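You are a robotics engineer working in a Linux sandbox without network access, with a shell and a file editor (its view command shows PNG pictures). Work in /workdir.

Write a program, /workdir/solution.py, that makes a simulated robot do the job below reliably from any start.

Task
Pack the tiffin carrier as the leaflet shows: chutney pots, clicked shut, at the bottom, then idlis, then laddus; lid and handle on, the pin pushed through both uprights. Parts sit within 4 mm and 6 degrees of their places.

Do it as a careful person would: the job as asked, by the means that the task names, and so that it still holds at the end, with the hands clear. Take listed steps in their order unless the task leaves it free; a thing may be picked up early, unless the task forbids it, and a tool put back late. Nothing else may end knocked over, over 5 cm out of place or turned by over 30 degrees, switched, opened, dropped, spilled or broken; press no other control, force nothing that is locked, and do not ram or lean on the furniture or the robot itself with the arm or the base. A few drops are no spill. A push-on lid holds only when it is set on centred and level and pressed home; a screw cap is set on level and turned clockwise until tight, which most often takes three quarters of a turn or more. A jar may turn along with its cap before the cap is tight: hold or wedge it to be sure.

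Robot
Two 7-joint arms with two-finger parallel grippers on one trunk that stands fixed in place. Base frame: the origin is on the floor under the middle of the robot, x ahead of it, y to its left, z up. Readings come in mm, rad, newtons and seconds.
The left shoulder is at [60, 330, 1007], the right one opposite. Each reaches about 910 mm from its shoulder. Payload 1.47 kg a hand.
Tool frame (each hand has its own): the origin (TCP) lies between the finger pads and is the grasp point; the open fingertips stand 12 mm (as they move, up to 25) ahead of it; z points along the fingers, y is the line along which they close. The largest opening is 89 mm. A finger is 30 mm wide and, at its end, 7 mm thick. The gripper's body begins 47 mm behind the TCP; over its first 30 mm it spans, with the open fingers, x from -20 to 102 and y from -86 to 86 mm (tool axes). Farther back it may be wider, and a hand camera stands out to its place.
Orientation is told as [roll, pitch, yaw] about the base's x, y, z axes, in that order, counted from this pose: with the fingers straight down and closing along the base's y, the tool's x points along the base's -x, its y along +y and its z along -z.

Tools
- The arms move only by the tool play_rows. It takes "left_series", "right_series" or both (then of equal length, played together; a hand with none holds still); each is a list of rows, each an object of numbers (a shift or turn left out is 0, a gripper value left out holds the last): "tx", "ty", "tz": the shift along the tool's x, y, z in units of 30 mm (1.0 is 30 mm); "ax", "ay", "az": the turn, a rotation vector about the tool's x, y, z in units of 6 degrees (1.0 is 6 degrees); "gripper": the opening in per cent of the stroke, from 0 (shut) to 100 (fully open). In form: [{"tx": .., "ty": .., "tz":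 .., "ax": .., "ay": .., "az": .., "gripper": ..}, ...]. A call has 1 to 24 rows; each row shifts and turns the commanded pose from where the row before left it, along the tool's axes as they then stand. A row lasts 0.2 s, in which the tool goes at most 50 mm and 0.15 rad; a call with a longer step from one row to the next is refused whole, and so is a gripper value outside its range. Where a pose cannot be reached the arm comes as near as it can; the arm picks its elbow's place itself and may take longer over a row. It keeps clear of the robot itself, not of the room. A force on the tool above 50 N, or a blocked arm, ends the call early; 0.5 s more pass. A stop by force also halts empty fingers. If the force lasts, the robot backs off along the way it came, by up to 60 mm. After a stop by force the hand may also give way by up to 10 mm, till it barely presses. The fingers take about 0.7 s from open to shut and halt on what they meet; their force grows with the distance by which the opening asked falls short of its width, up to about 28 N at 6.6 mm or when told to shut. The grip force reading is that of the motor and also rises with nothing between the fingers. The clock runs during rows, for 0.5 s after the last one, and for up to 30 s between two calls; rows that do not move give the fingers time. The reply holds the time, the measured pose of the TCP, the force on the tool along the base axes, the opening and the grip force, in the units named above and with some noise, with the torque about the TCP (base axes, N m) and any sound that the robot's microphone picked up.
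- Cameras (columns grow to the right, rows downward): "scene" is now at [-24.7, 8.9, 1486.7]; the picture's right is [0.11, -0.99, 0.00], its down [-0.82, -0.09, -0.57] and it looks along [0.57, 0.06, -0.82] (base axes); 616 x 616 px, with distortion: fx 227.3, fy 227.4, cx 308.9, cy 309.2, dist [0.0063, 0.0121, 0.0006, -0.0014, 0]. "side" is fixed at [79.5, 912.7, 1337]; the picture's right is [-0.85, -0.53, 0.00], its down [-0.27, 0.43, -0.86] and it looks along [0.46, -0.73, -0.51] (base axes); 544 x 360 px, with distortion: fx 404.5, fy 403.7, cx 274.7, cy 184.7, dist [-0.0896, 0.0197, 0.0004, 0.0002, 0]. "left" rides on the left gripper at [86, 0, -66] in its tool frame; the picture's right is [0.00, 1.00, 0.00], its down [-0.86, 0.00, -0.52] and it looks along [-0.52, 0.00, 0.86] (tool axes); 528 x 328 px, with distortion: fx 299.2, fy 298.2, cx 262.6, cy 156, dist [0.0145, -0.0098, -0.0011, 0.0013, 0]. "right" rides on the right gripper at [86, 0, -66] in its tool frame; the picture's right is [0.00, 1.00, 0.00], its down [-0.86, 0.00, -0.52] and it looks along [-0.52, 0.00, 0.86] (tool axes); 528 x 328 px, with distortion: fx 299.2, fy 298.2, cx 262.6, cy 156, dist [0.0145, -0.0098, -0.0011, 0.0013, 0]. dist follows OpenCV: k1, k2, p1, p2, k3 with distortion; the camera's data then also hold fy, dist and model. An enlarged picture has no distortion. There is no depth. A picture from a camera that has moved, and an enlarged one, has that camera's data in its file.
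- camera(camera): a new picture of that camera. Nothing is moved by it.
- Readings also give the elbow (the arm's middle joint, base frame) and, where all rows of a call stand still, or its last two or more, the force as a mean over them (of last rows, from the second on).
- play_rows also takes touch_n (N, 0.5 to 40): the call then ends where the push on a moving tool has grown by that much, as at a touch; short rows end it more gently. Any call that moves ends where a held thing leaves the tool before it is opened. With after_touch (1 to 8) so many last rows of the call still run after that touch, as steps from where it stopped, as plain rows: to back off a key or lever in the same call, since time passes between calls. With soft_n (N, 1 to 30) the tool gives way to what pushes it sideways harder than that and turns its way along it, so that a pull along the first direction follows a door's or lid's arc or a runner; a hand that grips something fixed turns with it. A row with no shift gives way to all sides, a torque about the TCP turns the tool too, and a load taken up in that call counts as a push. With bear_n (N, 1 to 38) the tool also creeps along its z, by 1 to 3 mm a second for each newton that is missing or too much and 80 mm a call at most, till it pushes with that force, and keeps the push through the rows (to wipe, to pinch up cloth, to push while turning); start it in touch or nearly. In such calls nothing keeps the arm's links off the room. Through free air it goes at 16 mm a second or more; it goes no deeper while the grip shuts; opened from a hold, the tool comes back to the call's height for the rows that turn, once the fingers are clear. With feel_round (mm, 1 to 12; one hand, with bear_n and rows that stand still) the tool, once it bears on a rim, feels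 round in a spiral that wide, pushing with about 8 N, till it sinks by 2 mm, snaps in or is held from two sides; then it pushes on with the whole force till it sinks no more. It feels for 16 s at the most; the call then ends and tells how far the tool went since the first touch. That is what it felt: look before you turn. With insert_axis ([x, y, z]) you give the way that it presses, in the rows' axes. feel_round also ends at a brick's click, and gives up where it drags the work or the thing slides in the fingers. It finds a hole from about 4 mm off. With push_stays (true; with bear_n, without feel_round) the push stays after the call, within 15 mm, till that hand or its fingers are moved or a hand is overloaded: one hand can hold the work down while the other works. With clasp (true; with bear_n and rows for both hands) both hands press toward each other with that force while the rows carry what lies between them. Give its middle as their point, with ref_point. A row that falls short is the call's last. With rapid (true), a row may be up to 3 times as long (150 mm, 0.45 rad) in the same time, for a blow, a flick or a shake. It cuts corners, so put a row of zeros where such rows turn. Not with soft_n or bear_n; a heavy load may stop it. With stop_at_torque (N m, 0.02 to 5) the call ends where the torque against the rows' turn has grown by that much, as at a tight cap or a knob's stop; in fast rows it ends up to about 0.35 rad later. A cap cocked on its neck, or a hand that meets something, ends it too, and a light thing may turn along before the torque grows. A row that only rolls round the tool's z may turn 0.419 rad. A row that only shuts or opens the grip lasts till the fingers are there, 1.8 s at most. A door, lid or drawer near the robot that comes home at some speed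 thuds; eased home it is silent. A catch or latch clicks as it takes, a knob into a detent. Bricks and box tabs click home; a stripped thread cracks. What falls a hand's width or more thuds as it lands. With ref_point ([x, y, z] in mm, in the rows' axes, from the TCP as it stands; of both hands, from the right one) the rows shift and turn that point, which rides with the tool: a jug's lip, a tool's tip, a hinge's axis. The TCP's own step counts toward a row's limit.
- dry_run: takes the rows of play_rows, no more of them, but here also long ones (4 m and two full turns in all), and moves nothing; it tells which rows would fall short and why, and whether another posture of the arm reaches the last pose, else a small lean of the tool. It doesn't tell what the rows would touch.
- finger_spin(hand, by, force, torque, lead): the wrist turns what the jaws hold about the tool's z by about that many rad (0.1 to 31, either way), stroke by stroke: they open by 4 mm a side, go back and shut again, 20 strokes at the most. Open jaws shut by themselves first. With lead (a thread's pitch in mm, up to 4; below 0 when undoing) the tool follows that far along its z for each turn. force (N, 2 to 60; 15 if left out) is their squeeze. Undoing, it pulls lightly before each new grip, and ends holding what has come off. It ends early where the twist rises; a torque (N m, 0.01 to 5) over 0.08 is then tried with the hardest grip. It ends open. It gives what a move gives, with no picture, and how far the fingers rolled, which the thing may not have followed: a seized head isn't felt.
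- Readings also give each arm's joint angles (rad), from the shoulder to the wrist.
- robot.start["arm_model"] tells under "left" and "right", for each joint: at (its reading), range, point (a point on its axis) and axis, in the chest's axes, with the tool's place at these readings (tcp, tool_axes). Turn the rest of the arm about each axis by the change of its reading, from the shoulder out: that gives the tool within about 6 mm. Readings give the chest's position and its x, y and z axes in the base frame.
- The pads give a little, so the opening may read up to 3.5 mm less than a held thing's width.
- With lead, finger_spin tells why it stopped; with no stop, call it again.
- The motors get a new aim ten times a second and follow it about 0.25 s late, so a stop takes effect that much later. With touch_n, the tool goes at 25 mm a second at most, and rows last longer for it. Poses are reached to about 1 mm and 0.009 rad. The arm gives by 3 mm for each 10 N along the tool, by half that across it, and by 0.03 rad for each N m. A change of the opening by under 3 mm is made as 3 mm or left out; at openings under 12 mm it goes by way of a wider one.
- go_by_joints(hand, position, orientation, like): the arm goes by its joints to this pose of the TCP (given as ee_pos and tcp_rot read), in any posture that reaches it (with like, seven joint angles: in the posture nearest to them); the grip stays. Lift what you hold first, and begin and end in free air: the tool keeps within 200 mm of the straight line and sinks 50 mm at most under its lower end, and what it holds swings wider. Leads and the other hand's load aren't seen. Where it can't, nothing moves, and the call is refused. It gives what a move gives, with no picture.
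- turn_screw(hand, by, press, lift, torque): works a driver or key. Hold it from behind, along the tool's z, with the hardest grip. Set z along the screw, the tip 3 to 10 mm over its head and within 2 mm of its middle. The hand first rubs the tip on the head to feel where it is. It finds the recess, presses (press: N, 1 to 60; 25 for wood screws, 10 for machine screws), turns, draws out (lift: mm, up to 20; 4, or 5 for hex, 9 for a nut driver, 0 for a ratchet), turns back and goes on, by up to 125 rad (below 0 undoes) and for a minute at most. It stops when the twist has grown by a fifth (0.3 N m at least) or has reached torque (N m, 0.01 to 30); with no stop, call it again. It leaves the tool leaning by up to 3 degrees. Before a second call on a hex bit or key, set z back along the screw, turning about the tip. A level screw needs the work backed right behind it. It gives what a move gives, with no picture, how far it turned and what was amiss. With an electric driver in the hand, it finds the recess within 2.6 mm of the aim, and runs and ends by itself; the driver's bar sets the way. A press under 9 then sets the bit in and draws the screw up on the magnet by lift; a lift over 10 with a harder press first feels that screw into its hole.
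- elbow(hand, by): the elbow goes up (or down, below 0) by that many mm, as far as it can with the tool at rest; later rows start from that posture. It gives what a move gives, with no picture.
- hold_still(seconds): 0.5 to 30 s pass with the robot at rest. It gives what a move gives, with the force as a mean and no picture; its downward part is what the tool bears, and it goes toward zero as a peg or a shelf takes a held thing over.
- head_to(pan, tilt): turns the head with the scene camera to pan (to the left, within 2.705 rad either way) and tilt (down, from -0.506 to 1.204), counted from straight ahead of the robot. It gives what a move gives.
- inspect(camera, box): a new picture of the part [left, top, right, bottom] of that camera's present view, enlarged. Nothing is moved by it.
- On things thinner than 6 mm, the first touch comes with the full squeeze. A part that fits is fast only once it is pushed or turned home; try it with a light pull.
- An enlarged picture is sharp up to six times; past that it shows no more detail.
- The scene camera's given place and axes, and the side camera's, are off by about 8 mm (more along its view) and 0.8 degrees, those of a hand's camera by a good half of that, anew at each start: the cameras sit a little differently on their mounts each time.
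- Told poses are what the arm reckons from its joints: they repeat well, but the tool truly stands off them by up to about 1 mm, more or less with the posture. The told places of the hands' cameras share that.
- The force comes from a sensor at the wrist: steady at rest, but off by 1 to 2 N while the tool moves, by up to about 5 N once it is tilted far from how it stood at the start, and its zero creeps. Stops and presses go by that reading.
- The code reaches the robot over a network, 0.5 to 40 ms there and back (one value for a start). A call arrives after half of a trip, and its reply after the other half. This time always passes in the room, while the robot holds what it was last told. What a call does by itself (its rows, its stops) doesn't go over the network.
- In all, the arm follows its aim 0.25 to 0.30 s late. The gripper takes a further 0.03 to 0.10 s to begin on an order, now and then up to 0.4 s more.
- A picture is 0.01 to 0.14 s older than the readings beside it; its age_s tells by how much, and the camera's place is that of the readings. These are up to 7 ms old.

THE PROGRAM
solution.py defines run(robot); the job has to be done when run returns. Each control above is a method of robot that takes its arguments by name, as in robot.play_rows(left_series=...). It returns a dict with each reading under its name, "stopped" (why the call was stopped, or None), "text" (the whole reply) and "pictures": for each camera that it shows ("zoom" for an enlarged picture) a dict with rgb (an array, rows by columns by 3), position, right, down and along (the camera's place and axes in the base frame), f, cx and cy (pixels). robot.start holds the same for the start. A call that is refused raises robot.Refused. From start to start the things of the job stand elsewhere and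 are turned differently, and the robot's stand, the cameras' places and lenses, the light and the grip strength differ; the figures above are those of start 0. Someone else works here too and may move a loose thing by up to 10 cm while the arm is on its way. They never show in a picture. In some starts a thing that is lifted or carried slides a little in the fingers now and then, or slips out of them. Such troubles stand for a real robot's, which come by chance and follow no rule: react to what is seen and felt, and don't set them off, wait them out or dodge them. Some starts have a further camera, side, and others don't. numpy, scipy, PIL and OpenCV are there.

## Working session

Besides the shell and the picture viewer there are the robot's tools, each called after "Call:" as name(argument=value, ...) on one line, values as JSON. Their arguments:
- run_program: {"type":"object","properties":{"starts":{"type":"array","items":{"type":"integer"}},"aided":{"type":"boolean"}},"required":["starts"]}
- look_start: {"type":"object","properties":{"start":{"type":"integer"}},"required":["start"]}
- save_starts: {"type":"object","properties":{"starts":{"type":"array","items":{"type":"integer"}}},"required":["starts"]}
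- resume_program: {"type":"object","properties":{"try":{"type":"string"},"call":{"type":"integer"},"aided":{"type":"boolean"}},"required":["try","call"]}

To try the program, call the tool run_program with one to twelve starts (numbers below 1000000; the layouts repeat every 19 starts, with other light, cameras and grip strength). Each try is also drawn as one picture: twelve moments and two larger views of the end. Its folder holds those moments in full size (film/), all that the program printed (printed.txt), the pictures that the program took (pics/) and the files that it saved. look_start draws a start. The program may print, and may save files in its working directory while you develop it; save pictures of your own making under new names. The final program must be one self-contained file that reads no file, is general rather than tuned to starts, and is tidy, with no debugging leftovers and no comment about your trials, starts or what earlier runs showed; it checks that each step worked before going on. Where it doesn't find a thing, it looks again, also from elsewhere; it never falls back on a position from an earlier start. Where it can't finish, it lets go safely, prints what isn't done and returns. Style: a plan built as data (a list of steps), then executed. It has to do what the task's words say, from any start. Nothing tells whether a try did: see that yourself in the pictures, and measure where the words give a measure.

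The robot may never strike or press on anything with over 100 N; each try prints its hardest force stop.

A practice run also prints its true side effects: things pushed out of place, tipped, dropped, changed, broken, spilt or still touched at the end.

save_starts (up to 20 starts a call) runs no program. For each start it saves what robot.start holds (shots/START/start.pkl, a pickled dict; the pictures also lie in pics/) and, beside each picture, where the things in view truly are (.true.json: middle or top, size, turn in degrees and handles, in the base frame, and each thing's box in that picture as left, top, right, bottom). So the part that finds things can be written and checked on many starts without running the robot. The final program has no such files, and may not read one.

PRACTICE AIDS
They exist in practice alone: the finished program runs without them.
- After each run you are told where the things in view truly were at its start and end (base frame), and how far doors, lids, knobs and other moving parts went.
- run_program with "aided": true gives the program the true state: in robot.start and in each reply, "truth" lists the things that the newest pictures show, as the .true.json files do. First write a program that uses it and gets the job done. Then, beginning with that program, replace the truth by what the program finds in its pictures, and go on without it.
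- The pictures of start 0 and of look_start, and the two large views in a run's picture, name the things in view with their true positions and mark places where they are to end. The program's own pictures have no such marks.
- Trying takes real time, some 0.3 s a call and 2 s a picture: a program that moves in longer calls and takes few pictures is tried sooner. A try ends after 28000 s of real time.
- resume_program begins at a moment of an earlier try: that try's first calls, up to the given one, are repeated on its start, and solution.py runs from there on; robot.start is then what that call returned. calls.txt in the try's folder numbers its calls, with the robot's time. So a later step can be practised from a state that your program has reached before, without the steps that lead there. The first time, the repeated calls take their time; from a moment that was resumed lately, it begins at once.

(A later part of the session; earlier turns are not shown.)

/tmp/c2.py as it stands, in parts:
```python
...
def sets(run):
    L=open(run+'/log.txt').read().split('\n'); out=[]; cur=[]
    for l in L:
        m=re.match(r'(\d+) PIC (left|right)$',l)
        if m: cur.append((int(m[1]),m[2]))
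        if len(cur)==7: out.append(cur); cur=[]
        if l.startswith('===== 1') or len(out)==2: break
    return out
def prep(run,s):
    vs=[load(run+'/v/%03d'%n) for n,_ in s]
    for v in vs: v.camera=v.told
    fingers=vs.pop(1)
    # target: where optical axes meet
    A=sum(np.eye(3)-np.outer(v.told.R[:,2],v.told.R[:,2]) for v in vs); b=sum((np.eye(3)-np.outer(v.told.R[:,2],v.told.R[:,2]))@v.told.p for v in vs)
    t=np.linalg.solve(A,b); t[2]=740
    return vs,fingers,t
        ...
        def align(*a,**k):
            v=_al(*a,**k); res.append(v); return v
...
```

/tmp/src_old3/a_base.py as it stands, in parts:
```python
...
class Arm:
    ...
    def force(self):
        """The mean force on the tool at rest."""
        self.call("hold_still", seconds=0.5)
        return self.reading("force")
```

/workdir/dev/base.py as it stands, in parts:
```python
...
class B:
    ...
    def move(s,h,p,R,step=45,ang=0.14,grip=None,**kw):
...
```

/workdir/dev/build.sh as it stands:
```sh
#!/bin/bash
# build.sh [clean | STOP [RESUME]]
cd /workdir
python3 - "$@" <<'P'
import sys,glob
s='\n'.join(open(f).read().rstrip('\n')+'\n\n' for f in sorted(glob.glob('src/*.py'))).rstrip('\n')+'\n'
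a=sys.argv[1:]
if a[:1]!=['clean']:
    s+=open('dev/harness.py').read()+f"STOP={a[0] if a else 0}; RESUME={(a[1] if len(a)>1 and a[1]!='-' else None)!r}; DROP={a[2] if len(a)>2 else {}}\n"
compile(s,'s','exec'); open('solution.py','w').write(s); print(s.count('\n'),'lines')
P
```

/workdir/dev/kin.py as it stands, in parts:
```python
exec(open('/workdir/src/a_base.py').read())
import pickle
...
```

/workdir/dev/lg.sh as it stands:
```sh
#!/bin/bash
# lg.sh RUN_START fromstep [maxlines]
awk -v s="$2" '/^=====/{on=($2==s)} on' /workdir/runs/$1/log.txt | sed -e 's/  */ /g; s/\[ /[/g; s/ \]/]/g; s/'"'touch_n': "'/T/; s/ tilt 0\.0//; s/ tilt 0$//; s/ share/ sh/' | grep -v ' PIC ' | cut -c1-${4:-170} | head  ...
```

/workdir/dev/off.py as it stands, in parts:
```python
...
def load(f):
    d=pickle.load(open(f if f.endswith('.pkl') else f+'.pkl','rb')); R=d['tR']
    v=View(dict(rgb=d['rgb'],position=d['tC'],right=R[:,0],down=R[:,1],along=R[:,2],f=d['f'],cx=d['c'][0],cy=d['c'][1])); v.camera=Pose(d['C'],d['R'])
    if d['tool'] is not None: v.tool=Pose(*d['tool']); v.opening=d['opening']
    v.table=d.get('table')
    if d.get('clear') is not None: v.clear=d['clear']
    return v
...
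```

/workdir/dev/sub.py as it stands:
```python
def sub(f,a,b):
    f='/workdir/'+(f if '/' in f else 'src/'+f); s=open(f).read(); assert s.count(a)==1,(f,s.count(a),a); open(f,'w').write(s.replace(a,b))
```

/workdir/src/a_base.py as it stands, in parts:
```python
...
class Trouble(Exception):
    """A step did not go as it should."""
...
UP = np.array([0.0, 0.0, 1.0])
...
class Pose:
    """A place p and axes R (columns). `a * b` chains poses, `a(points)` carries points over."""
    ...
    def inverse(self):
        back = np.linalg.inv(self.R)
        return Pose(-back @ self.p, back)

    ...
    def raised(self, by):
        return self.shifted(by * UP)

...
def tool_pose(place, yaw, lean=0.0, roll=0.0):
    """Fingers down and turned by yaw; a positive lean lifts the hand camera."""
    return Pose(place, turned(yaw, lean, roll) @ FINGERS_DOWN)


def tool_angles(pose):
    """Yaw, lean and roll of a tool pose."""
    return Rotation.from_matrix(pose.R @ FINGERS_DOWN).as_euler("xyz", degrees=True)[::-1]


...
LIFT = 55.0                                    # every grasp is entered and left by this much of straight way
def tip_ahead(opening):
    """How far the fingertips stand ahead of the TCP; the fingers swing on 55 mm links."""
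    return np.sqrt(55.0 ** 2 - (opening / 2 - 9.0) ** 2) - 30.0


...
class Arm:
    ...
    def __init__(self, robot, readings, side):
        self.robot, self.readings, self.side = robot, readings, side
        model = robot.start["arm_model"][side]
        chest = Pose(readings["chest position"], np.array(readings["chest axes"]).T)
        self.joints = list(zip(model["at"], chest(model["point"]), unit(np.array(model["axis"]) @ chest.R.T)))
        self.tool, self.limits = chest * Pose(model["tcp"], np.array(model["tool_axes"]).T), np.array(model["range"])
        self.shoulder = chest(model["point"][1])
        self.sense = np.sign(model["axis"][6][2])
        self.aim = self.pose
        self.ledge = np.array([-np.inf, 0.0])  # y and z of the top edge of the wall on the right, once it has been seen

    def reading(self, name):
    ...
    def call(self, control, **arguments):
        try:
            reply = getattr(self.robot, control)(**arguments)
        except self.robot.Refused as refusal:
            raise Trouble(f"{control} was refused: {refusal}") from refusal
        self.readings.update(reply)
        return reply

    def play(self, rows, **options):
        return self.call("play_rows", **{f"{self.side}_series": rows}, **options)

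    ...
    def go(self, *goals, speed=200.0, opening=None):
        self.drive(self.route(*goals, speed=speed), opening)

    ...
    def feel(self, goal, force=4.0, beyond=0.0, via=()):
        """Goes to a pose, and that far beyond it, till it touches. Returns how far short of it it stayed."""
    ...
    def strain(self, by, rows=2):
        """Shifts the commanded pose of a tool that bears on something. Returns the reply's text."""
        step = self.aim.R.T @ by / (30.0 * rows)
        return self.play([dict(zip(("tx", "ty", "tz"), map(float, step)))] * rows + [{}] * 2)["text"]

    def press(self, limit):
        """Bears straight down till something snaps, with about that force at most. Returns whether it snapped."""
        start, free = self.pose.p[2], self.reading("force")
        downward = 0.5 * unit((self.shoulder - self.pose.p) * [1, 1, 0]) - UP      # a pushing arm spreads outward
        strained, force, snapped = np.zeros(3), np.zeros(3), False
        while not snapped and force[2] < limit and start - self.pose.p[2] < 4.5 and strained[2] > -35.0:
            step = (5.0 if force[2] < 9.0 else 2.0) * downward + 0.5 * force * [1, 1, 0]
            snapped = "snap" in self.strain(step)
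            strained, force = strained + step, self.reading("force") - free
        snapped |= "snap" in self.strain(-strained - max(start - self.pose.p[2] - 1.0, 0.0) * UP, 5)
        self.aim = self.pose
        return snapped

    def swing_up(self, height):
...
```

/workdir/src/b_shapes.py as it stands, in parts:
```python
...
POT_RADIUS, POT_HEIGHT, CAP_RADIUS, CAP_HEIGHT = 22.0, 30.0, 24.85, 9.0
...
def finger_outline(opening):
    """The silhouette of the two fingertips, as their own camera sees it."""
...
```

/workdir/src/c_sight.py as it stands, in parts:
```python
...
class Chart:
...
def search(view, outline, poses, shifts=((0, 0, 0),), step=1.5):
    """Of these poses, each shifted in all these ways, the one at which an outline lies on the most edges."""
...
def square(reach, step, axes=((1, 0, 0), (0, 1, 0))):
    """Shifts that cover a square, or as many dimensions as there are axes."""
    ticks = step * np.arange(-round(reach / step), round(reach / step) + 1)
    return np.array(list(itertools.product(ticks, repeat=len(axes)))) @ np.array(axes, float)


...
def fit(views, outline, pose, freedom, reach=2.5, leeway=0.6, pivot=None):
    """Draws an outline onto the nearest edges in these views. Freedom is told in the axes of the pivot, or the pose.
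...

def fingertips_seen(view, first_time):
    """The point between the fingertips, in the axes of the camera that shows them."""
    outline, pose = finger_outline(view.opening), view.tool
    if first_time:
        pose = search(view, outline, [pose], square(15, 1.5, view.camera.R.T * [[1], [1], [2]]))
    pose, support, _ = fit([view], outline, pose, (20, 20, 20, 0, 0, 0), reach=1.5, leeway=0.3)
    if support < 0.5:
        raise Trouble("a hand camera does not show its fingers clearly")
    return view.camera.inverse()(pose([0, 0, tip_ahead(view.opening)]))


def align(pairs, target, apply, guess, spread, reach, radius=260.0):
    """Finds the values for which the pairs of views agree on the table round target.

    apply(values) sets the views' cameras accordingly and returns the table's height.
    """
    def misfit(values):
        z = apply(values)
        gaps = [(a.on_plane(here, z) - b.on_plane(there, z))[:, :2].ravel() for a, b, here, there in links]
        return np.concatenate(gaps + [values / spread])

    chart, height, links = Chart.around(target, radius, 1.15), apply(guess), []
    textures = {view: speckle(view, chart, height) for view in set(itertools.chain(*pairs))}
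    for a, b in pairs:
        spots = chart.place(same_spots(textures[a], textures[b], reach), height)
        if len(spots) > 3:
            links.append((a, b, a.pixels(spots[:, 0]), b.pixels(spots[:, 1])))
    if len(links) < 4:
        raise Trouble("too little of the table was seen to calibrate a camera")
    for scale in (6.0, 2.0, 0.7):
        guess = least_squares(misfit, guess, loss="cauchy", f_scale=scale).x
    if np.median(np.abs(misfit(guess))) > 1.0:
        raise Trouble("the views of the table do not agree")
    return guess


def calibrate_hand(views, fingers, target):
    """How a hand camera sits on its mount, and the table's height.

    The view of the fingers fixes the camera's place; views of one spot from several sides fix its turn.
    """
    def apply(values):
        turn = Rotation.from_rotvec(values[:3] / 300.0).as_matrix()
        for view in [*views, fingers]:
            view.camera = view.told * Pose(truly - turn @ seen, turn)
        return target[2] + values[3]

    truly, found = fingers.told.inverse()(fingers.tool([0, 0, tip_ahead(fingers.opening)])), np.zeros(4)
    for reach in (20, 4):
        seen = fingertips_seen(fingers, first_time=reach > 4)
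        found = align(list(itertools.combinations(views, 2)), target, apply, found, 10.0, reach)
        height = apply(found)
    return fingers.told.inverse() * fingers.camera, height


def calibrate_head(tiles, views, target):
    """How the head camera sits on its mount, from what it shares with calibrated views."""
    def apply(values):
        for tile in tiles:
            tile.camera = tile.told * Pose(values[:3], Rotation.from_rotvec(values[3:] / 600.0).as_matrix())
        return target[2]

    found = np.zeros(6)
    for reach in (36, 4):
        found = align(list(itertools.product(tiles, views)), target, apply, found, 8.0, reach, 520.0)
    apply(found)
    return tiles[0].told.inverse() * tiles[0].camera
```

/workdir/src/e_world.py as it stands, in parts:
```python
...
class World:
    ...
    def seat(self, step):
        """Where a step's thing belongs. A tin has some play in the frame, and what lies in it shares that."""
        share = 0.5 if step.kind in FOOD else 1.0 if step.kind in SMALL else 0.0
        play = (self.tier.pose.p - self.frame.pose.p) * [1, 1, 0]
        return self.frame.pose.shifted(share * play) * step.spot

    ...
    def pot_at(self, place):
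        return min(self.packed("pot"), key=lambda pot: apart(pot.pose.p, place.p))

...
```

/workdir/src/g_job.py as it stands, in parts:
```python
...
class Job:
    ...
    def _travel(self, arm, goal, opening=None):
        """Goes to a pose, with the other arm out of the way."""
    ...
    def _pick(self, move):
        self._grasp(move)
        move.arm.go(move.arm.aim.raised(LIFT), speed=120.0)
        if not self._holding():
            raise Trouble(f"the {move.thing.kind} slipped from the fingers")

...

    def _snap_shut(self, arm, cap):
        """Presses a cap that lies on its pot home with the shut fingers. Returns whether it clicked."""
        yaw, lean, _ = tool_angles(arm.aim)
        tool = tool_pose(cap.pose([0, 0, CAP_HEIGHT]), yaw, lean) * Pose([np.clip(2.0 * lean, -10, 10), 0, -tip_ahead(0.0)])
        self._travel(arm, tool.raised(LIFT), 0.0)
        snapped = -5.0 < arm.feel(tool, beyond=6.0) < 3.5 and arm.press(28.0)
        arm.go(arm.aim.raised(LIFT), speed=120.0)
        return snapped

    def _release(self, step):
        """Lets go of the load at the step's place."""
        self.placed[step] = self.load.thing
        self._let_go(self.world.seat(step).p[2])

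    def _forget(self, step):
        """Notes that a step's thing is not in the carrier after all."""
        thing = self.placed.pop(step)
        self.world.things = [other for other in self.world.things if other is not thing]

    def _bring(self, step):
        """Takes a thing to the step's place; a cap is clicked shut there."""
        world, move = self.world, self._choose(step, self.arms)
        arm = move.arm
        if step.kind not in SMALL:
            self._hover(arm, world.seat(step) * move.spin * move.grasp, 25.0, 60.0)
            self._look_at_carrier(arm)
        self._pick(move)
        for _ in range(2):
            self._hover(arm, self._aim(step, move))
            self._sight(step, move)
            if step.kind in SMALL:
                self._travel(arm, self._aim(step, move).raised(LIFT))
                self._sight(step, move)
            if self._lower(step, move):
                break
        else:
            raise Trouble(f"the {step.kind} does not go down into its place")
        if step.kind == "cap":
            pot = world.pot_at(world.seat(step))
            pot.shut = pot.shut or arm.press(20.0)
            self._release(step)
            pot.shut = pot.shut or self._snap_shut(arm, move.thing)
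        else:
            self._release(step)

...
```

```bash
cd /workdir && rm -rf /tmp/src_old6 && cp -r src /tmp/src_old6 && cat dev/sub.py && python - <<'E'
exec(open('dev/sub.py').read())
sub('src/c_sight.py','''def fingertips_seen(view, first_time):
    """The point between the fingertips, in the axes of the camera that shows them."""
    outline, pose = finger_outline(view.opening), view.tool
    if first_time:
        pose = search(view, outline, [pose], square(15, 1.5, view.camera.R.T * [[1], [1], [2]]))
    pose, support, _ = fit([view], outline, pose, (20, 20, 20, 0, 0, 0), reach=1.5, leeway=0.3)
    if support < 0.5:
        raise Trouble("a hand camera does not show its fingers clearly")
    return view.camera.inverse()(pose([0, 0, tip_ahead(view.opening)]))
''','''def mounting_by_fingers(view, first_time):
    """How a hand camera sits on its mount, shifted and rolled so that it shows its fingertips where they are."""
    outline, pose = finger_outline(view.opening), view.tool
    if first_time:
        pose = search(view, outline, [pose], square(15, 1.5, view.camera.R.T * [[1], [1], [2]]))
    pivot = Pose(pose([0, 0, tip_ahead(view.opening)]), view.camera.R)
    pose, support, _ = fit([view], outline, pose, (20, 20, 20, 0, 0, 1), 1.5, 0.3, pivot)
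    if support < 0.5:
        raise Trouble("a hand camera does not show its fingers clearly")
    return view.told.inverse() * view.tool * pose.inverse() * view.camera
''')
sub('src/c_sight.py','''    The view of the fingers fixes the camera's place; views of one spot from several sides fix its turn.
    """
    def apply(values):
        turn = Rotation.from_rotvec(values[:3] / 300.0).as_matrix()
        for view in [*views, fingers]:
            view.camera = view.told * Pose(truly - turn @ seen, turn)
        return target[2] + values[3]

    truly, found = fingers.told.inverse()(fingers.tool([0, 0, tip_ahead(fingers.opening)])), np.zeros(4)
    for reach in (20, 4):
        seen = fingertips_seen(fingers, first_time=reach > 4)
        found = align(list(itertools.combinations(views, 2)), target, apply, found, 10.0, reach)
        height = apply(found)
''','''    The view of the fingers fixes the camera's place and roll; views of one spot from several sides fix where it looks.
    """
    def apply(values):
        swing = Pose(tips, Rotation.from_rotvec([*values[:2] / 300.0, 0.0]).as_matrix()) * Pose(-tips)
        for view in [*views, fingers]:
            view.camera = view.told * swing * mounting
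        return target[2] + values[2]

    tips, found = fingers.told.inverse()(fingers.tool([0, 0, tip_ahead(fingers.opening)])), np.zeros(3)
    for reach in (20, 7):
        mounting = mounting_by_fingers(fingers, first_time=reach > 7)
        found = align(list(itertools.combinations(views, 2)), target, apply, found * [0, 0, 1], 10.0, reach)
        height = apply(found)
''')
sub('src/c_sight.py','''np.median(np.abs(misfit(guess))) > 1.0''','''np.median(np.abs(misfit(guess))) > 2.0''')
sub('src/c_sight.py','''    for reach in (36, 4):''','''    for reach in (36, 7):''')
sub('src/a_base.py','''        self.aim = self.pose
        self.ledge''','''        self.aim = self.pose
        self.snapped = False                   # a snap has been heard since this was last reset
        self.ledge''')
sub('src/a_base.py','''        self.readings.update(reply)
        return reply''','''        self.readings.update(reply)
        self.snapped |= "snap" in reply["text"]
        return reply''')
sub('src/a_base.py','''        """Shifts the commanded pose of a tool that bears on something. Returns the reply's text."""
        step = self.aim.R.T @ by / (30.0 * rows)
        return self.play([dict(zip(("tx", "ty", "tz"), map(float, step)))] * rows + [{}] * 2)["text"]
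''','''        """Shifts the commanded pose of a tool that bears on something."""
        step = self.aim.R.T @ by / (30.0 * rows)
        self.play([dict(zip(("tx", "ty", "tz"), map(float, step)))] * rows + [{}] * 2)
''')
sub('src/a_base.py','''with about that force at most. Returns whether it snapped."""''','''with about that force at most."""''')
sub('src/a_base.py','''        strained, force, snapped = np.zeros(3), np.zeros(3), False
        while not snapped and force[2]''','''        strained, force = np.zeros(3), np.zeros(3)
        while not self.snapped and force[2]''')
sub('src/a_base.py','''            snapped = "snap" in self.strain(step)
''','''            self.strain(step)
''')
sub('src/a_base.py','''        snapped |= "snap" in self.strain(-strained - max(start - self.pose.p[2] - 1.0, 0.0) * UP, 5)
        self.aim = self.pose
        return snapped
''','''        self.strain(-strained - max(start - self.pose.p[2] - 1.0, 0.0) * UP, 5)
        self.aim = self.pose
''')
sub('src/g_job.py','''    def _snap_shut(self, arm, cap):
        """Presses a cap that lies on its pot home with the shut fingers. Returns whether it clicked."""
        yaw, lean, _ = tool_angles(arm.aim)
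        tool = tool_pose(cap.pose([0, 0, CAP_HEIGHT]), yaw, lean) * Pose([np.clip(2.0 * lean, -10, 10), 0, -tip_ahead(0.0)])
        self._travel(arm, tool.raised(LIFT), 0.0)
        snapped = -5.0 < arm.feel(tool, beyond=6.0) < 3.5 and arm.press(28.0)
        arm.go(arm.aim.raised(LIFT), speed=120.0)
        return snapped

''','')
sub('src/g_job.py','''    def _forget(self, step):''','''    def _click_on(self, step):
        """Presses the held cap home on its pot. If it does not click in the grip, the shut fingers press on its top."""
        arm, cap = self.load.arm, self.load.thing
        arm.press(20.0)
        self._release(step)
        if arm.snapped:
            return
        yaw, lean, _ = tool_angles(arm.aim)
        tool = tool_pose(cap.pose([0, 0, CAP_HEIGHT]), yaw, lean) * Pose([np.clip(2.0 * lean, -10, 10), 0, -tip_ahead(0.0)])
        self._travel(arm, tool.raised(LIFT), 0.0)
        if -5.0 < arm.feel(tool, beyond=6.0) < 3.5:
            arm.press(28.0)
        arm.go(arm.aim.raised(LIFT), speed=120.0)

    def _forget(self, step):''')
sub('src/g_job.py','''        self._pick(move)
        for _ in range(2):
''','''        self._pick(move)
        arm.snapped = False
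        for _ in range(2):
''')
sub('src/g_job.py','''        if step.kind == "cap":
            pot = world.pot_at(world.seat(step))
            pot.shut = pot.shut or arm.press(20.0)
            self._release(step)
            pot.shut = pot.shut or self._snap_shut(arm, move.thing)
        else:
''','''        if step.kind == "cap" and not (pot := world.pot_at(world.seat(step))).shut:
            try:
                self._click_on(step)
            finally:
                pot.shut = arm.snapped
        else:
''')
E
grep -ho "heard: [a-z ,]*" runs/050*/log.txt runs/042*/log.txt | sort | uniq -c
cat > /tmp/c2b.py <<'E'
__name__='x'; exec(open('/tmp/c2.py').read())
for run in sorted(glob.glob('/workdir/runs/'+sys.argv[1])):
    for s in sets(run):
        old=load(run+'/v/%03d'%s[0][0]); old=old.told.inverse()*old.camera
        vs,fingers,t=prep(run,s)
        try: m,h=calibrate_hand(vs,fingers,t)
        except Trouble as x: print(x); continue
        rv=lambda m:Rotation.from_matrix(m.R).as_rotvec(degrees=True)
        print(run[-11:],s[0][1],m.p,rv(m),round(h,1),'old',old.p,rv(old),flush=True)
E
python /tmp/c2b.py '050*'
```

```text
def sub(f,a,b):
    f='/workdir/'+(f if '/' in f else 'src/'+f); s=open(f).read(); assert s.count(a)==1,(f,s.count(a),a); open(f,'w').write(s.replace(a,b))
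     64 heard: snap
     10 heard: thud
050_start57 left [ 5.33 -1.2   5.59] [-0.26  0.02  0.51] 739.7 old [ 5.46 -1.18  5.57] [-0.26 -0.    0.65]
050_start57 right [-0.02  2.98 16.87] [ 0.04  0.19 -0.21] 740.5 old [-0.03  2.99 16.87] [ 0.05  0.19 -0.24]
050_start58 left [-0.86  3.17 13.54] [ 0.51 -0.01  0.31] 739.7 old [-0.9   3.24 13.55] [ 0.52 -0.    0.28]
050_start58 right [-0.06  0.59 10.35] [-0.15 -0.05 -0.08] 739.8 old [-0.4   0.74 10.39] [-0.13  0.01 -0.42]
050_start63 left [ 1.9  -3.22 -3.09] [-0.08  0.34  0.19] 740.8 old [ 2.06 -3.22 -3.11] [-0.08  0.32  0.33]
050_start63 right [-0.16  0.63 -4.41] [ 0.15  0.3  -0.3 ] 740.1 old [-0.25  0.63 -4.41] [ 0.15  0.31 -0.37]
050_start71 left [ 3.35 -2.01  0.4 ] [-0.45  0.47 -0.17] 739.7 old [ 3.38 -2.01  0.4 ] [-0.45  0.46 -0.14]
050_start71 right [ 0.89 -1.94 -4.99] [-0.39  0.13 -0.22] 740.2 old [ 0.7  -1.92 -4.95] [-0.39  0.16 -0.39]
050_start72 left [ 5.63 -2.37 -1.3 ] [ 0.08 -0.06 -0.14] 740.7 old [ 5.59 -2.36 -1.28] [ 0.08 -0.06 -0.15]
050_start72 right [-0.23 -1.9  -6.42] [-0.36  0.13  0.16] 740.2 old [-0.48 -1.87 -6.38] [-0.36  0.17 -0.06]
050_start74 left [-2.1   0.4   1.87] [-0.28 -0.31  0.14] 740.3 old [-0.65  0.31  1.86] [-0.28 -0.56  2.16]
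050_start74 left [-2.26  0.38  1.87] [-0.3  -0.25  0.16] 740.2 old [-0.3   0.32  1.85] [-0.28 -0.6   2.77]
050_start75 left [0.42 5.92 1.17] [-0.03  0.03 -0.12] 740.3 old [0.73 6.05 1.14] [-0.02 -0.03  0.2 ]
050_start75 right [  3.08   0.48 -10.87] [-0.43  0.3  -0.05] 740.4 old [  2.9    0.51 -10.85] [-0.42  0.33 -0.21]
050_start78 left [ 5.01  1.1  -1.95] [0.16 0.11 0.02] 740.3 old [ 4.89  1.1  -1.93] [ 0.16  0.13 -0.09]
050_start78 right [2.3  0.61 7.38] [-0.12  0.13  0.29] 740.3 old [2.18 0.62 7.39] [-0.11  0.15  0.18]
050_start79 left [-0.85  0.04 -6.1 ] [-0.06  0.13  0.26] 739.4 old [-0.52  0.29 -6.04] [-0.02  0.07  0.57]
050_start79 right [ 2.94 -1.07  3.75] [ 0.24  0.5  -0.23] 740.0 old [ 3.04 -1.    3.77] [ 0.25  0.49 -0.13]
050_start81 left [-2.71 -2.69 -0.24] [ 0.19 -0.04 -0.08] 740.2 old [-2.79 -2.65 -0.25] [ 0.2  -0.03 -0.13]
050_start81 right [ 2.45 -5.32  0.41] [-0.33 -0.45 -0.16] 740.9 old [ 2.43 -5.32  0.4 ] [-0.33 -0.44 -0.19]
050_start83 left [ 5.3  -0.65  2.56] [-0.74  0.07 -0.14] 739.8 old [ 5.43 -0.57  2.55] [-0.73  0.04 -0.02]
050_start83 right [ 1.05 -0.35  3.62] [ 0.07  0.07 -0.13] 740.6 old [ 0.86 -0.3   3.65] [ 0.08  0.1  -0.31]
050_start85 left [-0.76  1.57  1.85] [ 0.43  0.13 -0.19] 740.3 old [-1.21  1.76  1.91] [ 0.46  0.21 -0.61]
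050_start85 right [ 2.78 -0.55 -3.3 ] [-0.51  0.19 -0.09] 739.7 old [ 2.97 -0.5  -3.27] [-0.5   0.16  0.07]
```

```bash
cd /workdir && for s in 57 63; do echo "#### $s"; dev/lg.sh 050_start$s 2 40 190 | grep -v -E " hold"| head -24; done
```

```text
#### 57
===== 2 put tin 1 in the frame try 0 call 66 t 100.1 cpu 17
 plan tin [725.7 236.7 740.1] ('left', array([83.9, 0. , 0.]), array([106.6, 0. , 0.]), np.float64(2.8)) 0.2 s
67 play l 12 t 103.5 [537.9 27.6 982.3] [106.8 -0.1 -0.1] F [0.2 -0.6 0.7] w 59.8 0.0 E184,264,1269 
 fit disc [592.1 43.7 740.1] yaw -90.3 d [-0.2 0.1 0.] sup 0.88 sh 1.00 ERR frame [-0.9 0.7 0.1] -0
 fit disc [592.1 43.7 740.1] yaw -90.3 d [-0.7 0.1 0.] sup 0.88 sh 1.00 ERR frame [-0.9 0.7 0.1] -0
 fit upright [592.1 43.7 740.1] yaw -90.3 d [0. -0. 0.] sup 0.72 sh 0.70 ERR frame [-0.9 0.7 0.1] -0
70 play l 9 t 106.9 [669.4 242.3 958.4] [84.1 0. 0.] F [0.1 -0.6 0.8] w 26.9 0.1 E249,311,1236 
71 play l 5 t 108.5 [669.1 243. 844.] [84.2 -0.1 0.] F [0.3 -0.4 0.6] w 26.9 0.1 E271,311,1215 
 fit rim [726.2 236.3 740.1] yaw 67.0 d [0.5 -0.4 0.] sup 0.95 sh 0.83 ERR tin [-0.8 0.3 0.1] 1
 fit rim [726.2 236.3 740.1] yaw 67.0 d [-0. 0.1 0.] sup 0.95 sh 0.83 ERR tin [-0.8 0.3 0.1] 1
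 fit tin [726.3 236.4 740.1] yaw 65.5 d [0. 0. 0.] sup 0.71 sh 0.88 ERR tin [-0.7 0.4 0.1] -0
74 play l 10 {T4.0} t 112.8 [670.3 244.3 789.] [82.5 -0.1 -0.1] F [0.4 -0.7 0.5] w 26.9 0.0 E288,307,1197 
 short 0.3
75 play l 2 t 114.0 [670.3 244.3 789.] [82.5 -0.1 -0.1] F [0.2 -0.6 0.5] w 0.0 22.8 E288,307,1197 
!!! TROUBLE the fingers did not close on the tin
===== 2 put tin 1 in the frame try 1 call 75 t 114.0 cpu 18
76 play l 2 t 115.1 [670.3 244.3 789.] [82.5 -0.1 -0.1] F [0.2 -0.7 0.5] w 5.9 0.0 E288,307,1197 
77 play l 4 t 116.5 [670.1 243.9 819.] [82.5 -0.1 -0.1] F [0.6 -0.6 0.5] w 5.9 0.1 E278,308,1208 
78 play l 6 t 118.2 [671. 244.3 957.9] [82.5 -0.1 -0.1] F [0.2 -0.4 0.7] w 5.9 0.0 E250,311,1235 
79 play l 12 t 121.2 [380.3 340.7 1199.9] [120. 0.3 0.1] F [0.5 -0.4 0.4] w 5.9 0.1 E-13,327,1296 
 fit disc [592.9 43.6 740.1] yaw -90.3 d [0.8 -0. 0.] sup 0.98 sh 0.33 ERR frame [-0.1 0.6 0.1] -0
 fit disc [592.9 43.6 740.1] yaw -90.3 d [0.2 -0. 0.] sup 0.98 sh 0.33 ERR frame [-0.1 0.6 0.1] -0
 fit upright [592.9 43.7 740.1] yaw -88.9 d [0. -0. 0.] sup 0.59 sh 0.33 ERR frame [-0.1 0.7 0.1] 1
 plan tin [738.2 317.3 740.1] ('left', array([71.7, 0. , 0.]), array([96.7, 0. , 0.]), np.float64(2.9)) 0.2 s
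#### 63
===== 2 put tin 1 in the frame try 0 call 54 t 72.2 cpu 17
 plan tin [578.4 225.9 740.5] ('left', array([161.7, 0. , 0.]), array([92.6, 0. , 0.]), np.float64(1.4)) 0.1 s
55 play l 22 t 88.5 [617.8 46.3 983.9] [92.8 0.2 0.] F [0.2 0.5 -0.5] w 60.0 0.1 E247,262,1227 
 fit disc [561.2 44.7 740.5] yaw -93.0 d [-0. 1.4 0.] sup 0.83 sh 1.00 ERR frame [-0.8 1.7 0.5] -0
 fit disc [561.2 44.7 740.5] yaw -93.0 d [-1. -1.1 0.] sup 0.83 sh 1.00 ERR frame [-0.8 1.7 0.5] -0
 fit upright [561.2 44.7 740.5] yaw -92.9 d [-0. -0. 0.] sup 0.52 sh 0.77 ERR frame [-0.8 1.7 0.5] 0
58 play l 12 t 92.7 [596.1 280.1 959.] [161.8 0.1 0.1] F [0.2 -0.3 -0.1] w 26.8 0.0 E179,321,1280 
59 play l 5 t 94.3 [595.9 279.3 844.] [161.7 0. 0.1] F [-0.1 -0.3 0.] w 26.8 0.0 E214,319,1261 
 fit rim [577.9 225.5 740.5] yaw -24.0 d [-0.4 -0.4 0.] sup 0.33 sh 0.90 ERR tin [-2.1 0.5 0.5] 2
 fit rim [580.3 227. 740.5] yaw -24.0 d [0.3 0. 0.] sup 0.81 sh 0.90 ERR tin [0.3 2. 0.5] 2
 fit tin [580.3 227. 740.5] yaw -25.9 d [-0. -0. 0.] sup 0.61 sh 0.92 ERR tin [0.3 2. 0.5] 0
62 play l 10 {T4.0} t 98.7 [599.5 279.8 789.7] [159.9 0. 0.1] F [0. -0.1 -0.2] w 26.8 0.1 E241,318,1243 
 short 0.6
63 play l 2 t 99.8 [599.5 279.8 789.7] [159.9 0. 0.1] F [0. 0. -0.2] w 0.0 21.6 E241,318,1243 
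!!! TROUBLE the fingers did not close on the tin
===== 2 put tin 1 in the frame try 1 call 63 t 99.8 cpu 17
64 play l 2 t 101.0 [599.5 279.9 789.7] [159.9 0. 0.1] F [0.1 -0.1 -0.2] w 6.0 0.0 E241,318,1243 
65 play l 4 t 102.4 [600.1 280. 819.7] [160. 0.1 0.1] F [0. -0.2 -0.4] w 6.0 0.1 E228,319,1252 
66 play l 6 t 104.1 [599.6 279.7 958.2] [160. 0. 0.1] F [-0.1 0.1 -0.5] w 6.0 0.0 E182,321,1278 
67 play l 11 t 106.9 [379.9 340.5 1200.9] [119.8 0. 0.1] F [0.2 -0.3 -0.4] w 6.0 0.1 E-11,335,1295 
 fit disc [561.2 43. 740.5] yaw -92.9 d [0.1 -1.6 0.] sup 0.98 sh 0.33 ERR frame [-0.8 0. 0.5] 0
 fit disc [561.2 43. 740.5] yaw -92.9 d [0.1 0.2 0.] sup 0.98 sh 0.33 ERR frame [-0.8 0. 0.5] 0
 fit upright [561.2 43. 740.5] yaw -92.6 d [0. 0. 0.] sup 0.60 sh 0.33 ERR frame [-0.8 0. 0.5] 0
 plan tin [661.8 206.3 740.5] ('left', array([146.6, 0. , 0.]), array([-98.2, 0. , 0.]), np.float64(2.2)) 0.2 s
```

```bash
cd /workdir && dev/build.sh 0 && dev/lg.sh 050_start58 20 70 170 | grep -v -E " hold"| head -60
```

```text
2427 lines
===== 20 push the pin through try 0 call 640 t 1038.4 cpu 89
 plan pin [457. -251.9 755.8] ('right', array([-99.5, 0. , 0.]), array([-89.5, 0. , 0.]), np.float64(2.9)) 0.1 s
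641 play r 17 t 1042.6 [391.8 -101.7 992.] [-75.4 0. 0.] F [0.3 -0.2 0.1] w 33.7 0.0 E61,-363,1303 
642 play r 14 t 1045.9 [456.1 -256.9 822.6] [-99.3 0.2 -0.2] F [0.5 0. 0.2] w 33.7 0.1 E118,-313,1298 
 fit pin [455.4 -250.6 755.8] yaw 80.3 d [-0.1 1.3 0.] sup 0.84 sh 0.60 ERR pin [-1.1 -0.1 7.8] -88 tilt 90
645 play r 10 {T4.0} t 1050.3 [453.6 -255.2 767.8] [-99.8 0.2 -0.2] F [0.4 -0.2 0.1] w 33.7 0.2 E153,-275,1284 
 short 0.0
646 play r 2 t 1051.4 [454.4 -255.2 767.7] [-99.8 0.2 -0.2] F [0.7 0. 0.2] w 15.6 27.7 E153,-275,1284 
647 play r 5 t 1053.0 [453.8 -254.8 822.6] [-99.8 0.2 -0.2] F [-0.1 0. -0.5] w 15.6 27.8 E117,-314,1298 
648 play r 7 t 1055.0 [453.8 -254.8 991.2] [-99.8 0.2 -0.2] F [0.2 0.2 -0.3] w 15.6 28.3 E51,-377,1301 
649 play r 15 t 1058.7 [602. -96.9 1016.4] [-80.3 0. -0.2] F [0.2 0.2 -0.3] w 15.6 27.9 E197,-227,1251 
650 play r 5 t 1060.3 [630.3 -185.3 1017.5] [-89.6 0.3 -0.1] F [0.5 0. 0.2] w 15.6 28.1 E208,-249,1252 
 fit lid [630.6 54.4 874.8] yaw -149.6 d [1.3 -0.5 0.] sup 0.69 sh 0.59 ERR lid [1.6 -1.6 -0.2] -84
 fit lid [630.6 54.4 874.8] yaw -149.6 d [0.3 0. 0.] sup 0.69 sh 0.59 ERR lid [1.6 -1.6 -0.2] -84
 fit plate [627.8 55.4 893.8] yaw -90.8 d [0.7 0. 0.] sup 0.31 sh 0.97 ERR handle [-1.2 3.4 5.8] -1 tilt 9
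 fit plate [632.2 55.3 893.8] yaw -99.4 d [1. -0.1 0.] sup 0.41 sh 0.95 ERR handle [3.2 3.3 5.8] -9 tilt 9
!!! TROUBLE the carrier is not where it was
===== 20 push the pin through try 1 call 651 t 1060.3 cpu 89
652 play r 13 t 1063.7 [389.7 -101.2 991.1] [-75.8 0.2 -0.1] F [0.2 0.1 -0.7] w 15.6 27.7 E61,-364,1303 
653 play r 14 t 1067.0 [454.6 -255.6 822.9] [-99.8 0. -0.2] F [-0.1 0. -0.2] w 15.6 28.0 E118,-314,1298 
654 play r 12 {T4.0} t 1070.9 [454.8 -254.8 767.6] [-99.7 0.3 -0.1] F [0.4 -0.3 0.9] w 15.6 28.0 E154,-272,1283 ['stopped in row 12 ']
 short -0.1
655 play r 2 t 1072.0 [454.8 -254.8 767.5] [-99.7 0.3 -0.1] F [0.5 0. 0.2] w 27.3 0.0 E154,-272,1283 
656 play r 5 t 1073.6 [454. -255. 822.9] [-99.7 0.3 -0.1] F [0.8 0. 0.] w 27.3 0.0 E117,-314,1298 
657 play r 7 t 1075.7 [454.3 -254.1 991.9] [-99.7 0.3 -0.1] F [0.2 -0.4 0.3] w 27.3 0.1 E53,-382,1300 
658 play r 1 t 1077.1 [454.3 -254.3 1016.1] [-99.7 0.3 -0.1] F [0.3 -0.2 -0.4] w 27.3 0.0 E49,-385,1299 
659 go_b r 0 {'hand': 'right', 'position': [454.3, -254.3, 1016.1], 'orientation': [-0.002, 0.005, -1.74], 'like': [-0.1059369300885481, -0.2646887548169084, 0.2607865195
660 play r 17 t 1083.5 [379.5 -340.7 1200.5] [-120.2 0.2 0.1] F [0.2 0.1 0.3] w 27.3 0.0 E-13,-312,1295 
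 fit lid [630.6 54.8 874.8] yaw -149.6 d [0. 0.4 0.] sup 0.70 sh 0.19 ERR lid [1.6 -1.2 -0.2] -84
 fit lid [630.6 54.8 874.8] yaw -149.6 d [0. -0.8 0.] sup 0.70 sh 0.19 ERR lid [1.6 -1.2 -0.2] -84
 fit plate [626.1 55.9 893.8] yaw -91.0 d [-1. 0. 0.] sup 0.34 sh 0.32 ERR handle [-2.9 3.9 5.8] -1 tilt 9
664 play r 13 t 1091.3 [312.6 -62.7 1006.9] [-40. -15.2 0.] F [0.6 0.1 -0.2] w 88.9 0.0 E-30,-326,1290 
667 play r 9 t 1095.5 [435.9 -102.1 1073.3] [-73.9 14.8 0.1] F [0.8 -0.1 -0.4] w 88.9 0.0 E54,-315,1303 
668 play r 4 t 1096.9 [457.5 -143.6 1074.2] [-80. 15. -0.1] F [0.7 -0.1 0.] w 88.9 0.1 E57,-317,1303 
 fit pin [456.3 -249.7 758.] yaw 81.4 tilt 0.4 d [0.8 -0.2 -1.4] sup 0.56 sh 1.00 ERR pin [-0.5 -0.1 10.5] -87 tilt 90
 plan pin [456.3 -249.7 758.] ('right', array([-98.6, -9.6, -0.]), array([-91., -10., 0.]), np.float64(4.9)) 0.1 s
671 play r 10 t 1100.8 [390. -98.9 994.1] [-74.7 -9.6 -0.1] F [0.5 -0.3 0.] w 33.7 0.1 E39,-308,1302 
672 play r 14 t 1104.3 [455.4 -251.8 824.6] [-98.5 -9.8 -0.1] F [0.5 0.1 0.] w 33.7 0.1 E131,-317,1295 
 fit pin [455.8 -248. 758.] yaw 80.3 tilt 0.4 d [-0.5 1.7 0.] sup 0.85 sh 0.57 ERR pin [0.3 1.4 10.5] -88 tilt 90
675 play r 10 {T4.0} t 1108.8 [455.3 -250.5 769.6] [-99.7 -9.3 -0.2] F [0.4 -0.4 0.5] w 33.7 0.0 E173,-322,1281 
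 short -0.2
676 play r 2 t 1109.9 [455.3 -250.4 769.6] [-99.7 -9.3 -0.2] F [0.3 -0.1 0.] w 15.6 28.0 E173,-322,1281 
677 play r 5 t 1111.5 [456. -250. 824.9] [-99.6 -9.3 -0.2] F [0.6 0. -0.6] w 15.6 28.7 E131,-318,1296 
678 play r 7 t 1113.5 [454.4 -250.7 991.6] [-99.6 -9.3 -0.2] F [0.5 -0.3 -0.6] w 15.6 28.2 E53,-312,1303 
679 play r 15 t 1117.0 [591.9 -96.7 1016.1] [-81.8 -9.6 0.] F [0.3 0. -0.1] w 15.6 28.1 E224,-281,1251 
680 play r 5 t 1118.6 [622.3 -182.2 1016.9] [-91.1 -9.7 -0.3] F [0.2 -0.2 0.] w 15.6 28.2 E230,-302,1250 
 fit lid [627.1 52.1 874.8] yaw -152.6 d [-0.3 -0.7 0.] sup 0.35 sh 0.62 ERR lid [-1.9 -3.9 -0.2] -87
 fit lid [630.6 54.4 874.8] yaw -152.6 d [0.6 0. 0.] sup 0.69 sh 0.55 ERR lid [1.6 -1.6 -0.2] -87
 fit plate [631.3 55.2 893.8] yaw -94.7 d [-0. -0.2 0.] sup 0.33 sh 0.95 ERR handle [2.3 3.2 5.8] -5 tilt 9
682 play r 5 t 1120.3 [611.5 -182.5 914.4] [-94.5 -10. -0.2] F [0.5 0.2 -0.2] w 15.6 27.4 E234,-308,1247 
 fit lid [632.3 52.5 874.8] yaw -156.3 d [-0.1 0.4 0.] sup 0.41 sh 0.61 ERR lid [3.3 -3.5 -0.2] 90
 fit lid [630.6 54.4 874.8] yaw -156.3 d [0.3 -0.4 0.] sup 0.74 sh 0.64 ERR lid [1.6 -1.6 -0.2] 90
 fit plate [632.2 55.4 893.8] yaw -99.4 d [0.7 -0.1 0.] sup 0.41 sh 0.94 ERR handle [3.2 3.4 5.8] -9 tilt 9
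 fit shaft [611.6 -180.3 900.4] yaw 85.6 tilt 0.8 d [0. -0. -2.4] sup 0.33 sh 0.97 ERR pin [-0.6 2. 10.4] -17 tilt 89
 fit shaft [611.6 -180.4 900.8] yaw 85.6 tilt 0.8 d [-0. -0. -1.9] sup 0.77 sh 0.97 ERR pin [-0.6 1.8 8.8] -17 tilt 89
684 play l 12 t 1123.5 [589.1 15.3 1101.7] [179.9 29.9 -0.1] F [-0.1 0. 0.6] w 88.9 0.1 E135,274,1289 
687 play l 12 t 1127.5 [379.6 340.6 1200.3] [-120.1 -0.1 0.2] F [0.3 -0.2 0.5] w 88.9 0.1 E-10,378,1292 
 fit lid [631.5 53.8 874.8] yaw -160.9 d [-1.5 1.7 0.] sup 0.35 sh 0.70 ERR lid [2.5 -2.2 -0.2] 85
 fit lid [630.1 55.1 874.8] yaw -160.9 d [0.2 0.2 0.] sup 0.75 sh 0.70 ERR lid [1.1 -0.9 -0.2] 85
 fit plate [630.5 60.6 893.8] yaw -95.9 d [0.3 0.3 0.] sup 0.31 sh 0.85 ERR handle [1.5 8.6 5.8] -6 tilt 9
```

Call:
run_program(starts=[74,71], aided=true)

```text
start 74: the program ran to its end; ended at 985 s after 632 calls; force stops 0; side effects: none; picture: runs/051_start74/film.png
truly, at the start (base frame, mm): tiffin carrier frame middle [584.0, 37.0, 830.0], turned -158.0 degrees; tiffin tin middle [621.0, 204.0, 764.0], turned -1.0 degrees; tiffin tin middle [682.0, 435.0, 764.0], turned -11.0 degrees; tiffin tin middle [396.0, 383.0, 764.0], turned -29.0 degrees; green chutney pot middle [424.0, 234.0, 755.0], turned -145.0 degrees; small idli middle [601.0, -129.0, 755.0], turned -66.0 degrees; boondi laddu middle [536.0, -162.0, 761.0], turned -66.0 degrees; green chutney pot middle [365.0, 121.0, 755.0], turned -75.0 degrees; small idli middle [632.0, -199.0, 755.0], turned -66.0 degrees; boondi laddu middle [565.0, -228.0, 761.0], turned -66.0 degrees; green chutney pot middle [380.0, 45.0, 755.0], turned -84.0 degrees; small idli middle [663.0, -270.0, 755.0], turned -66.0 degrees; boondi laddu middle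 [594.0, -294.0, 761.0], turned -66.0 degrees; tiffin lid middle [362.0, -75.0, 749.0], turned -100.0 degrees; tiffin handle middle [282.0, -265.0, 769.0], turned 85.0 degrees; tiffin locking pin middle [420.0, -316.0, 756.0], turned 165.0 degrees
truly, at the end (base frame, mm): tiffin carrier frame middle [587.0, 37.0, 830.0], turned -90.0 degrees; tiffin tin middle [588.0, 38.0, 768.0], turned -90.0 degrees; tiffin tin middle [587.0, 38.0, 856.0], turned -90.0 degrees; tiffin tin middle [589.0, 38.0, 812.0], turned 89.0 degrees; green chutney pot middle [574.0, 13.0, 763.0], turned -65.0 degrees; small idli middle [617.0, 37.0, 803.0], turned -72.0 degrees; boondi laddu middle [611.0, 38.0, 854.0], turned -73.0 degrees; green chutney pot middle [575.0, 65.0, 763.0], turned -99.0 degrees; small idli middle [574.0, 63.0, 803.0], turned 14.0 degrees; boondi laddu middle [576.0, 58.0, 854.0], turned -133.0 degrees; green chutney pot middle [619.0, 38.0, 763.0], turned -169.0 degrees; small idli middle [574.0, 13.0, 803.0], turned 96.0 degrees; boondi laddu middle [575.0, 17.0, 854.0], turned -12.0 degrees; tiffin lid middle [588.0, 37.0, 884.0], turned -71.0 degrees; tiffin handle middle [587.0, 37.0, 923.0], turned -91.0 degrees; tiffin locking pin middle [587.0, 30.0, 901.0], turned 179.0 degrees
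pack idli 2: the fingers did not find the idli
The carrier is packed.

start 71: the program ran to its end; ended at 929 s after 598 calls; force stops 0; side effects: none; picture: runs/051_start71/film.png
truly, at the start (base frame, mm): tiffin carrier frame middle [576.0, 129.0, 830.0], turned -75.0 degrees; tiffin tin middle [578.0, 343.0, 764.0], turned -99.0 degrees; tiffin tin middle [555.0, 596.0, 764.0], turned 164.0 degrees; tiffin tin middle [371.0, 509.0, 764.0], turned 28.0 degrees; green chutney pot middle [460.0, 331.0, 755.0], turned -88.0 degrees; small idli middle [609.0, -51.0, 755.0], turned -103.0 degrees; boondi laddu middle [537.0, -40.0, 761.0], turned -103.0 degrees; green chutney pot middle [422.0, 248.0, 755.0], turned -173.0 degrees; small idli middle [592.0, -126.0, 755.0], turned -103.0 degrees; boondi laddu middle [521.0, -110.0, 761.0], turned -103.0 degrees; green chutney pot middle [434.0, 144.0, 755.0], turned 99.0 degrees; small idli middle [575.0, -201.0, 755.0], turned -103.0 degrees; boondi laddu middle [505.0, -180.0, 761.0], turned -103.0 degrees; tiffin lid middle [372.0, -3.0, 749.0], turned -92.0 degrees; tiffin handle middle [533.0, -312.0, 769.0], turned 154.0 degrees; tiffin locking pin middle [341.0, -201.0, 756.0], turned -164.0 degrees
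truly, at the end (base frame, mm): tiffin carrier frame middle [526.0, 89.0, 830.0], turned -91.0 degrees; tiffin tin middle [526.0, 89.0, 768.0], turned -91.0 degrees; tiffin tin middle [526.0, 90.0, 856.0], turned 89.0 degrees; tiffin tin middle [526.0, 88.0, 812.0], turned -90.0 degrees; green chutney pot middle [511.0, 63.0, 763.0], turned -31.0 degrees; small idli middle [555.0, 88.0, 803.0], turned 179.0 degrees; boondi laddu middle [550.0, 89.0, 854.0], turned 107.0 degrees; green chutney pot middle [511.0, 115.0, 763.0], turned 139.0 degrees; small idli middle [512.0, 114.0, 803.0], turned -169.0 degrees; boondi laddu middle [515.0, 110.0, 854.0], turned -153.0 degrees; green chutney pot middle [555.0, 87.0, 763.0], turned 170.0 degrees; small idli middle [511.0, 63.0, 803.0], turned -49.0 degrees; boondi laddu middle [514.0, 68.0, 854.0], turned -49.0 degrees; tiffin lid middle [525.0, 89.0, 884.0], turned 72.0 degrees; tiffin handle middle [526.0, 88.0, 923.0], turned -91.0 degrees; tiffin locking pin middle [526.0, 81.0, 901.0], turned 178.0 degrees
The carrier is packed.
```

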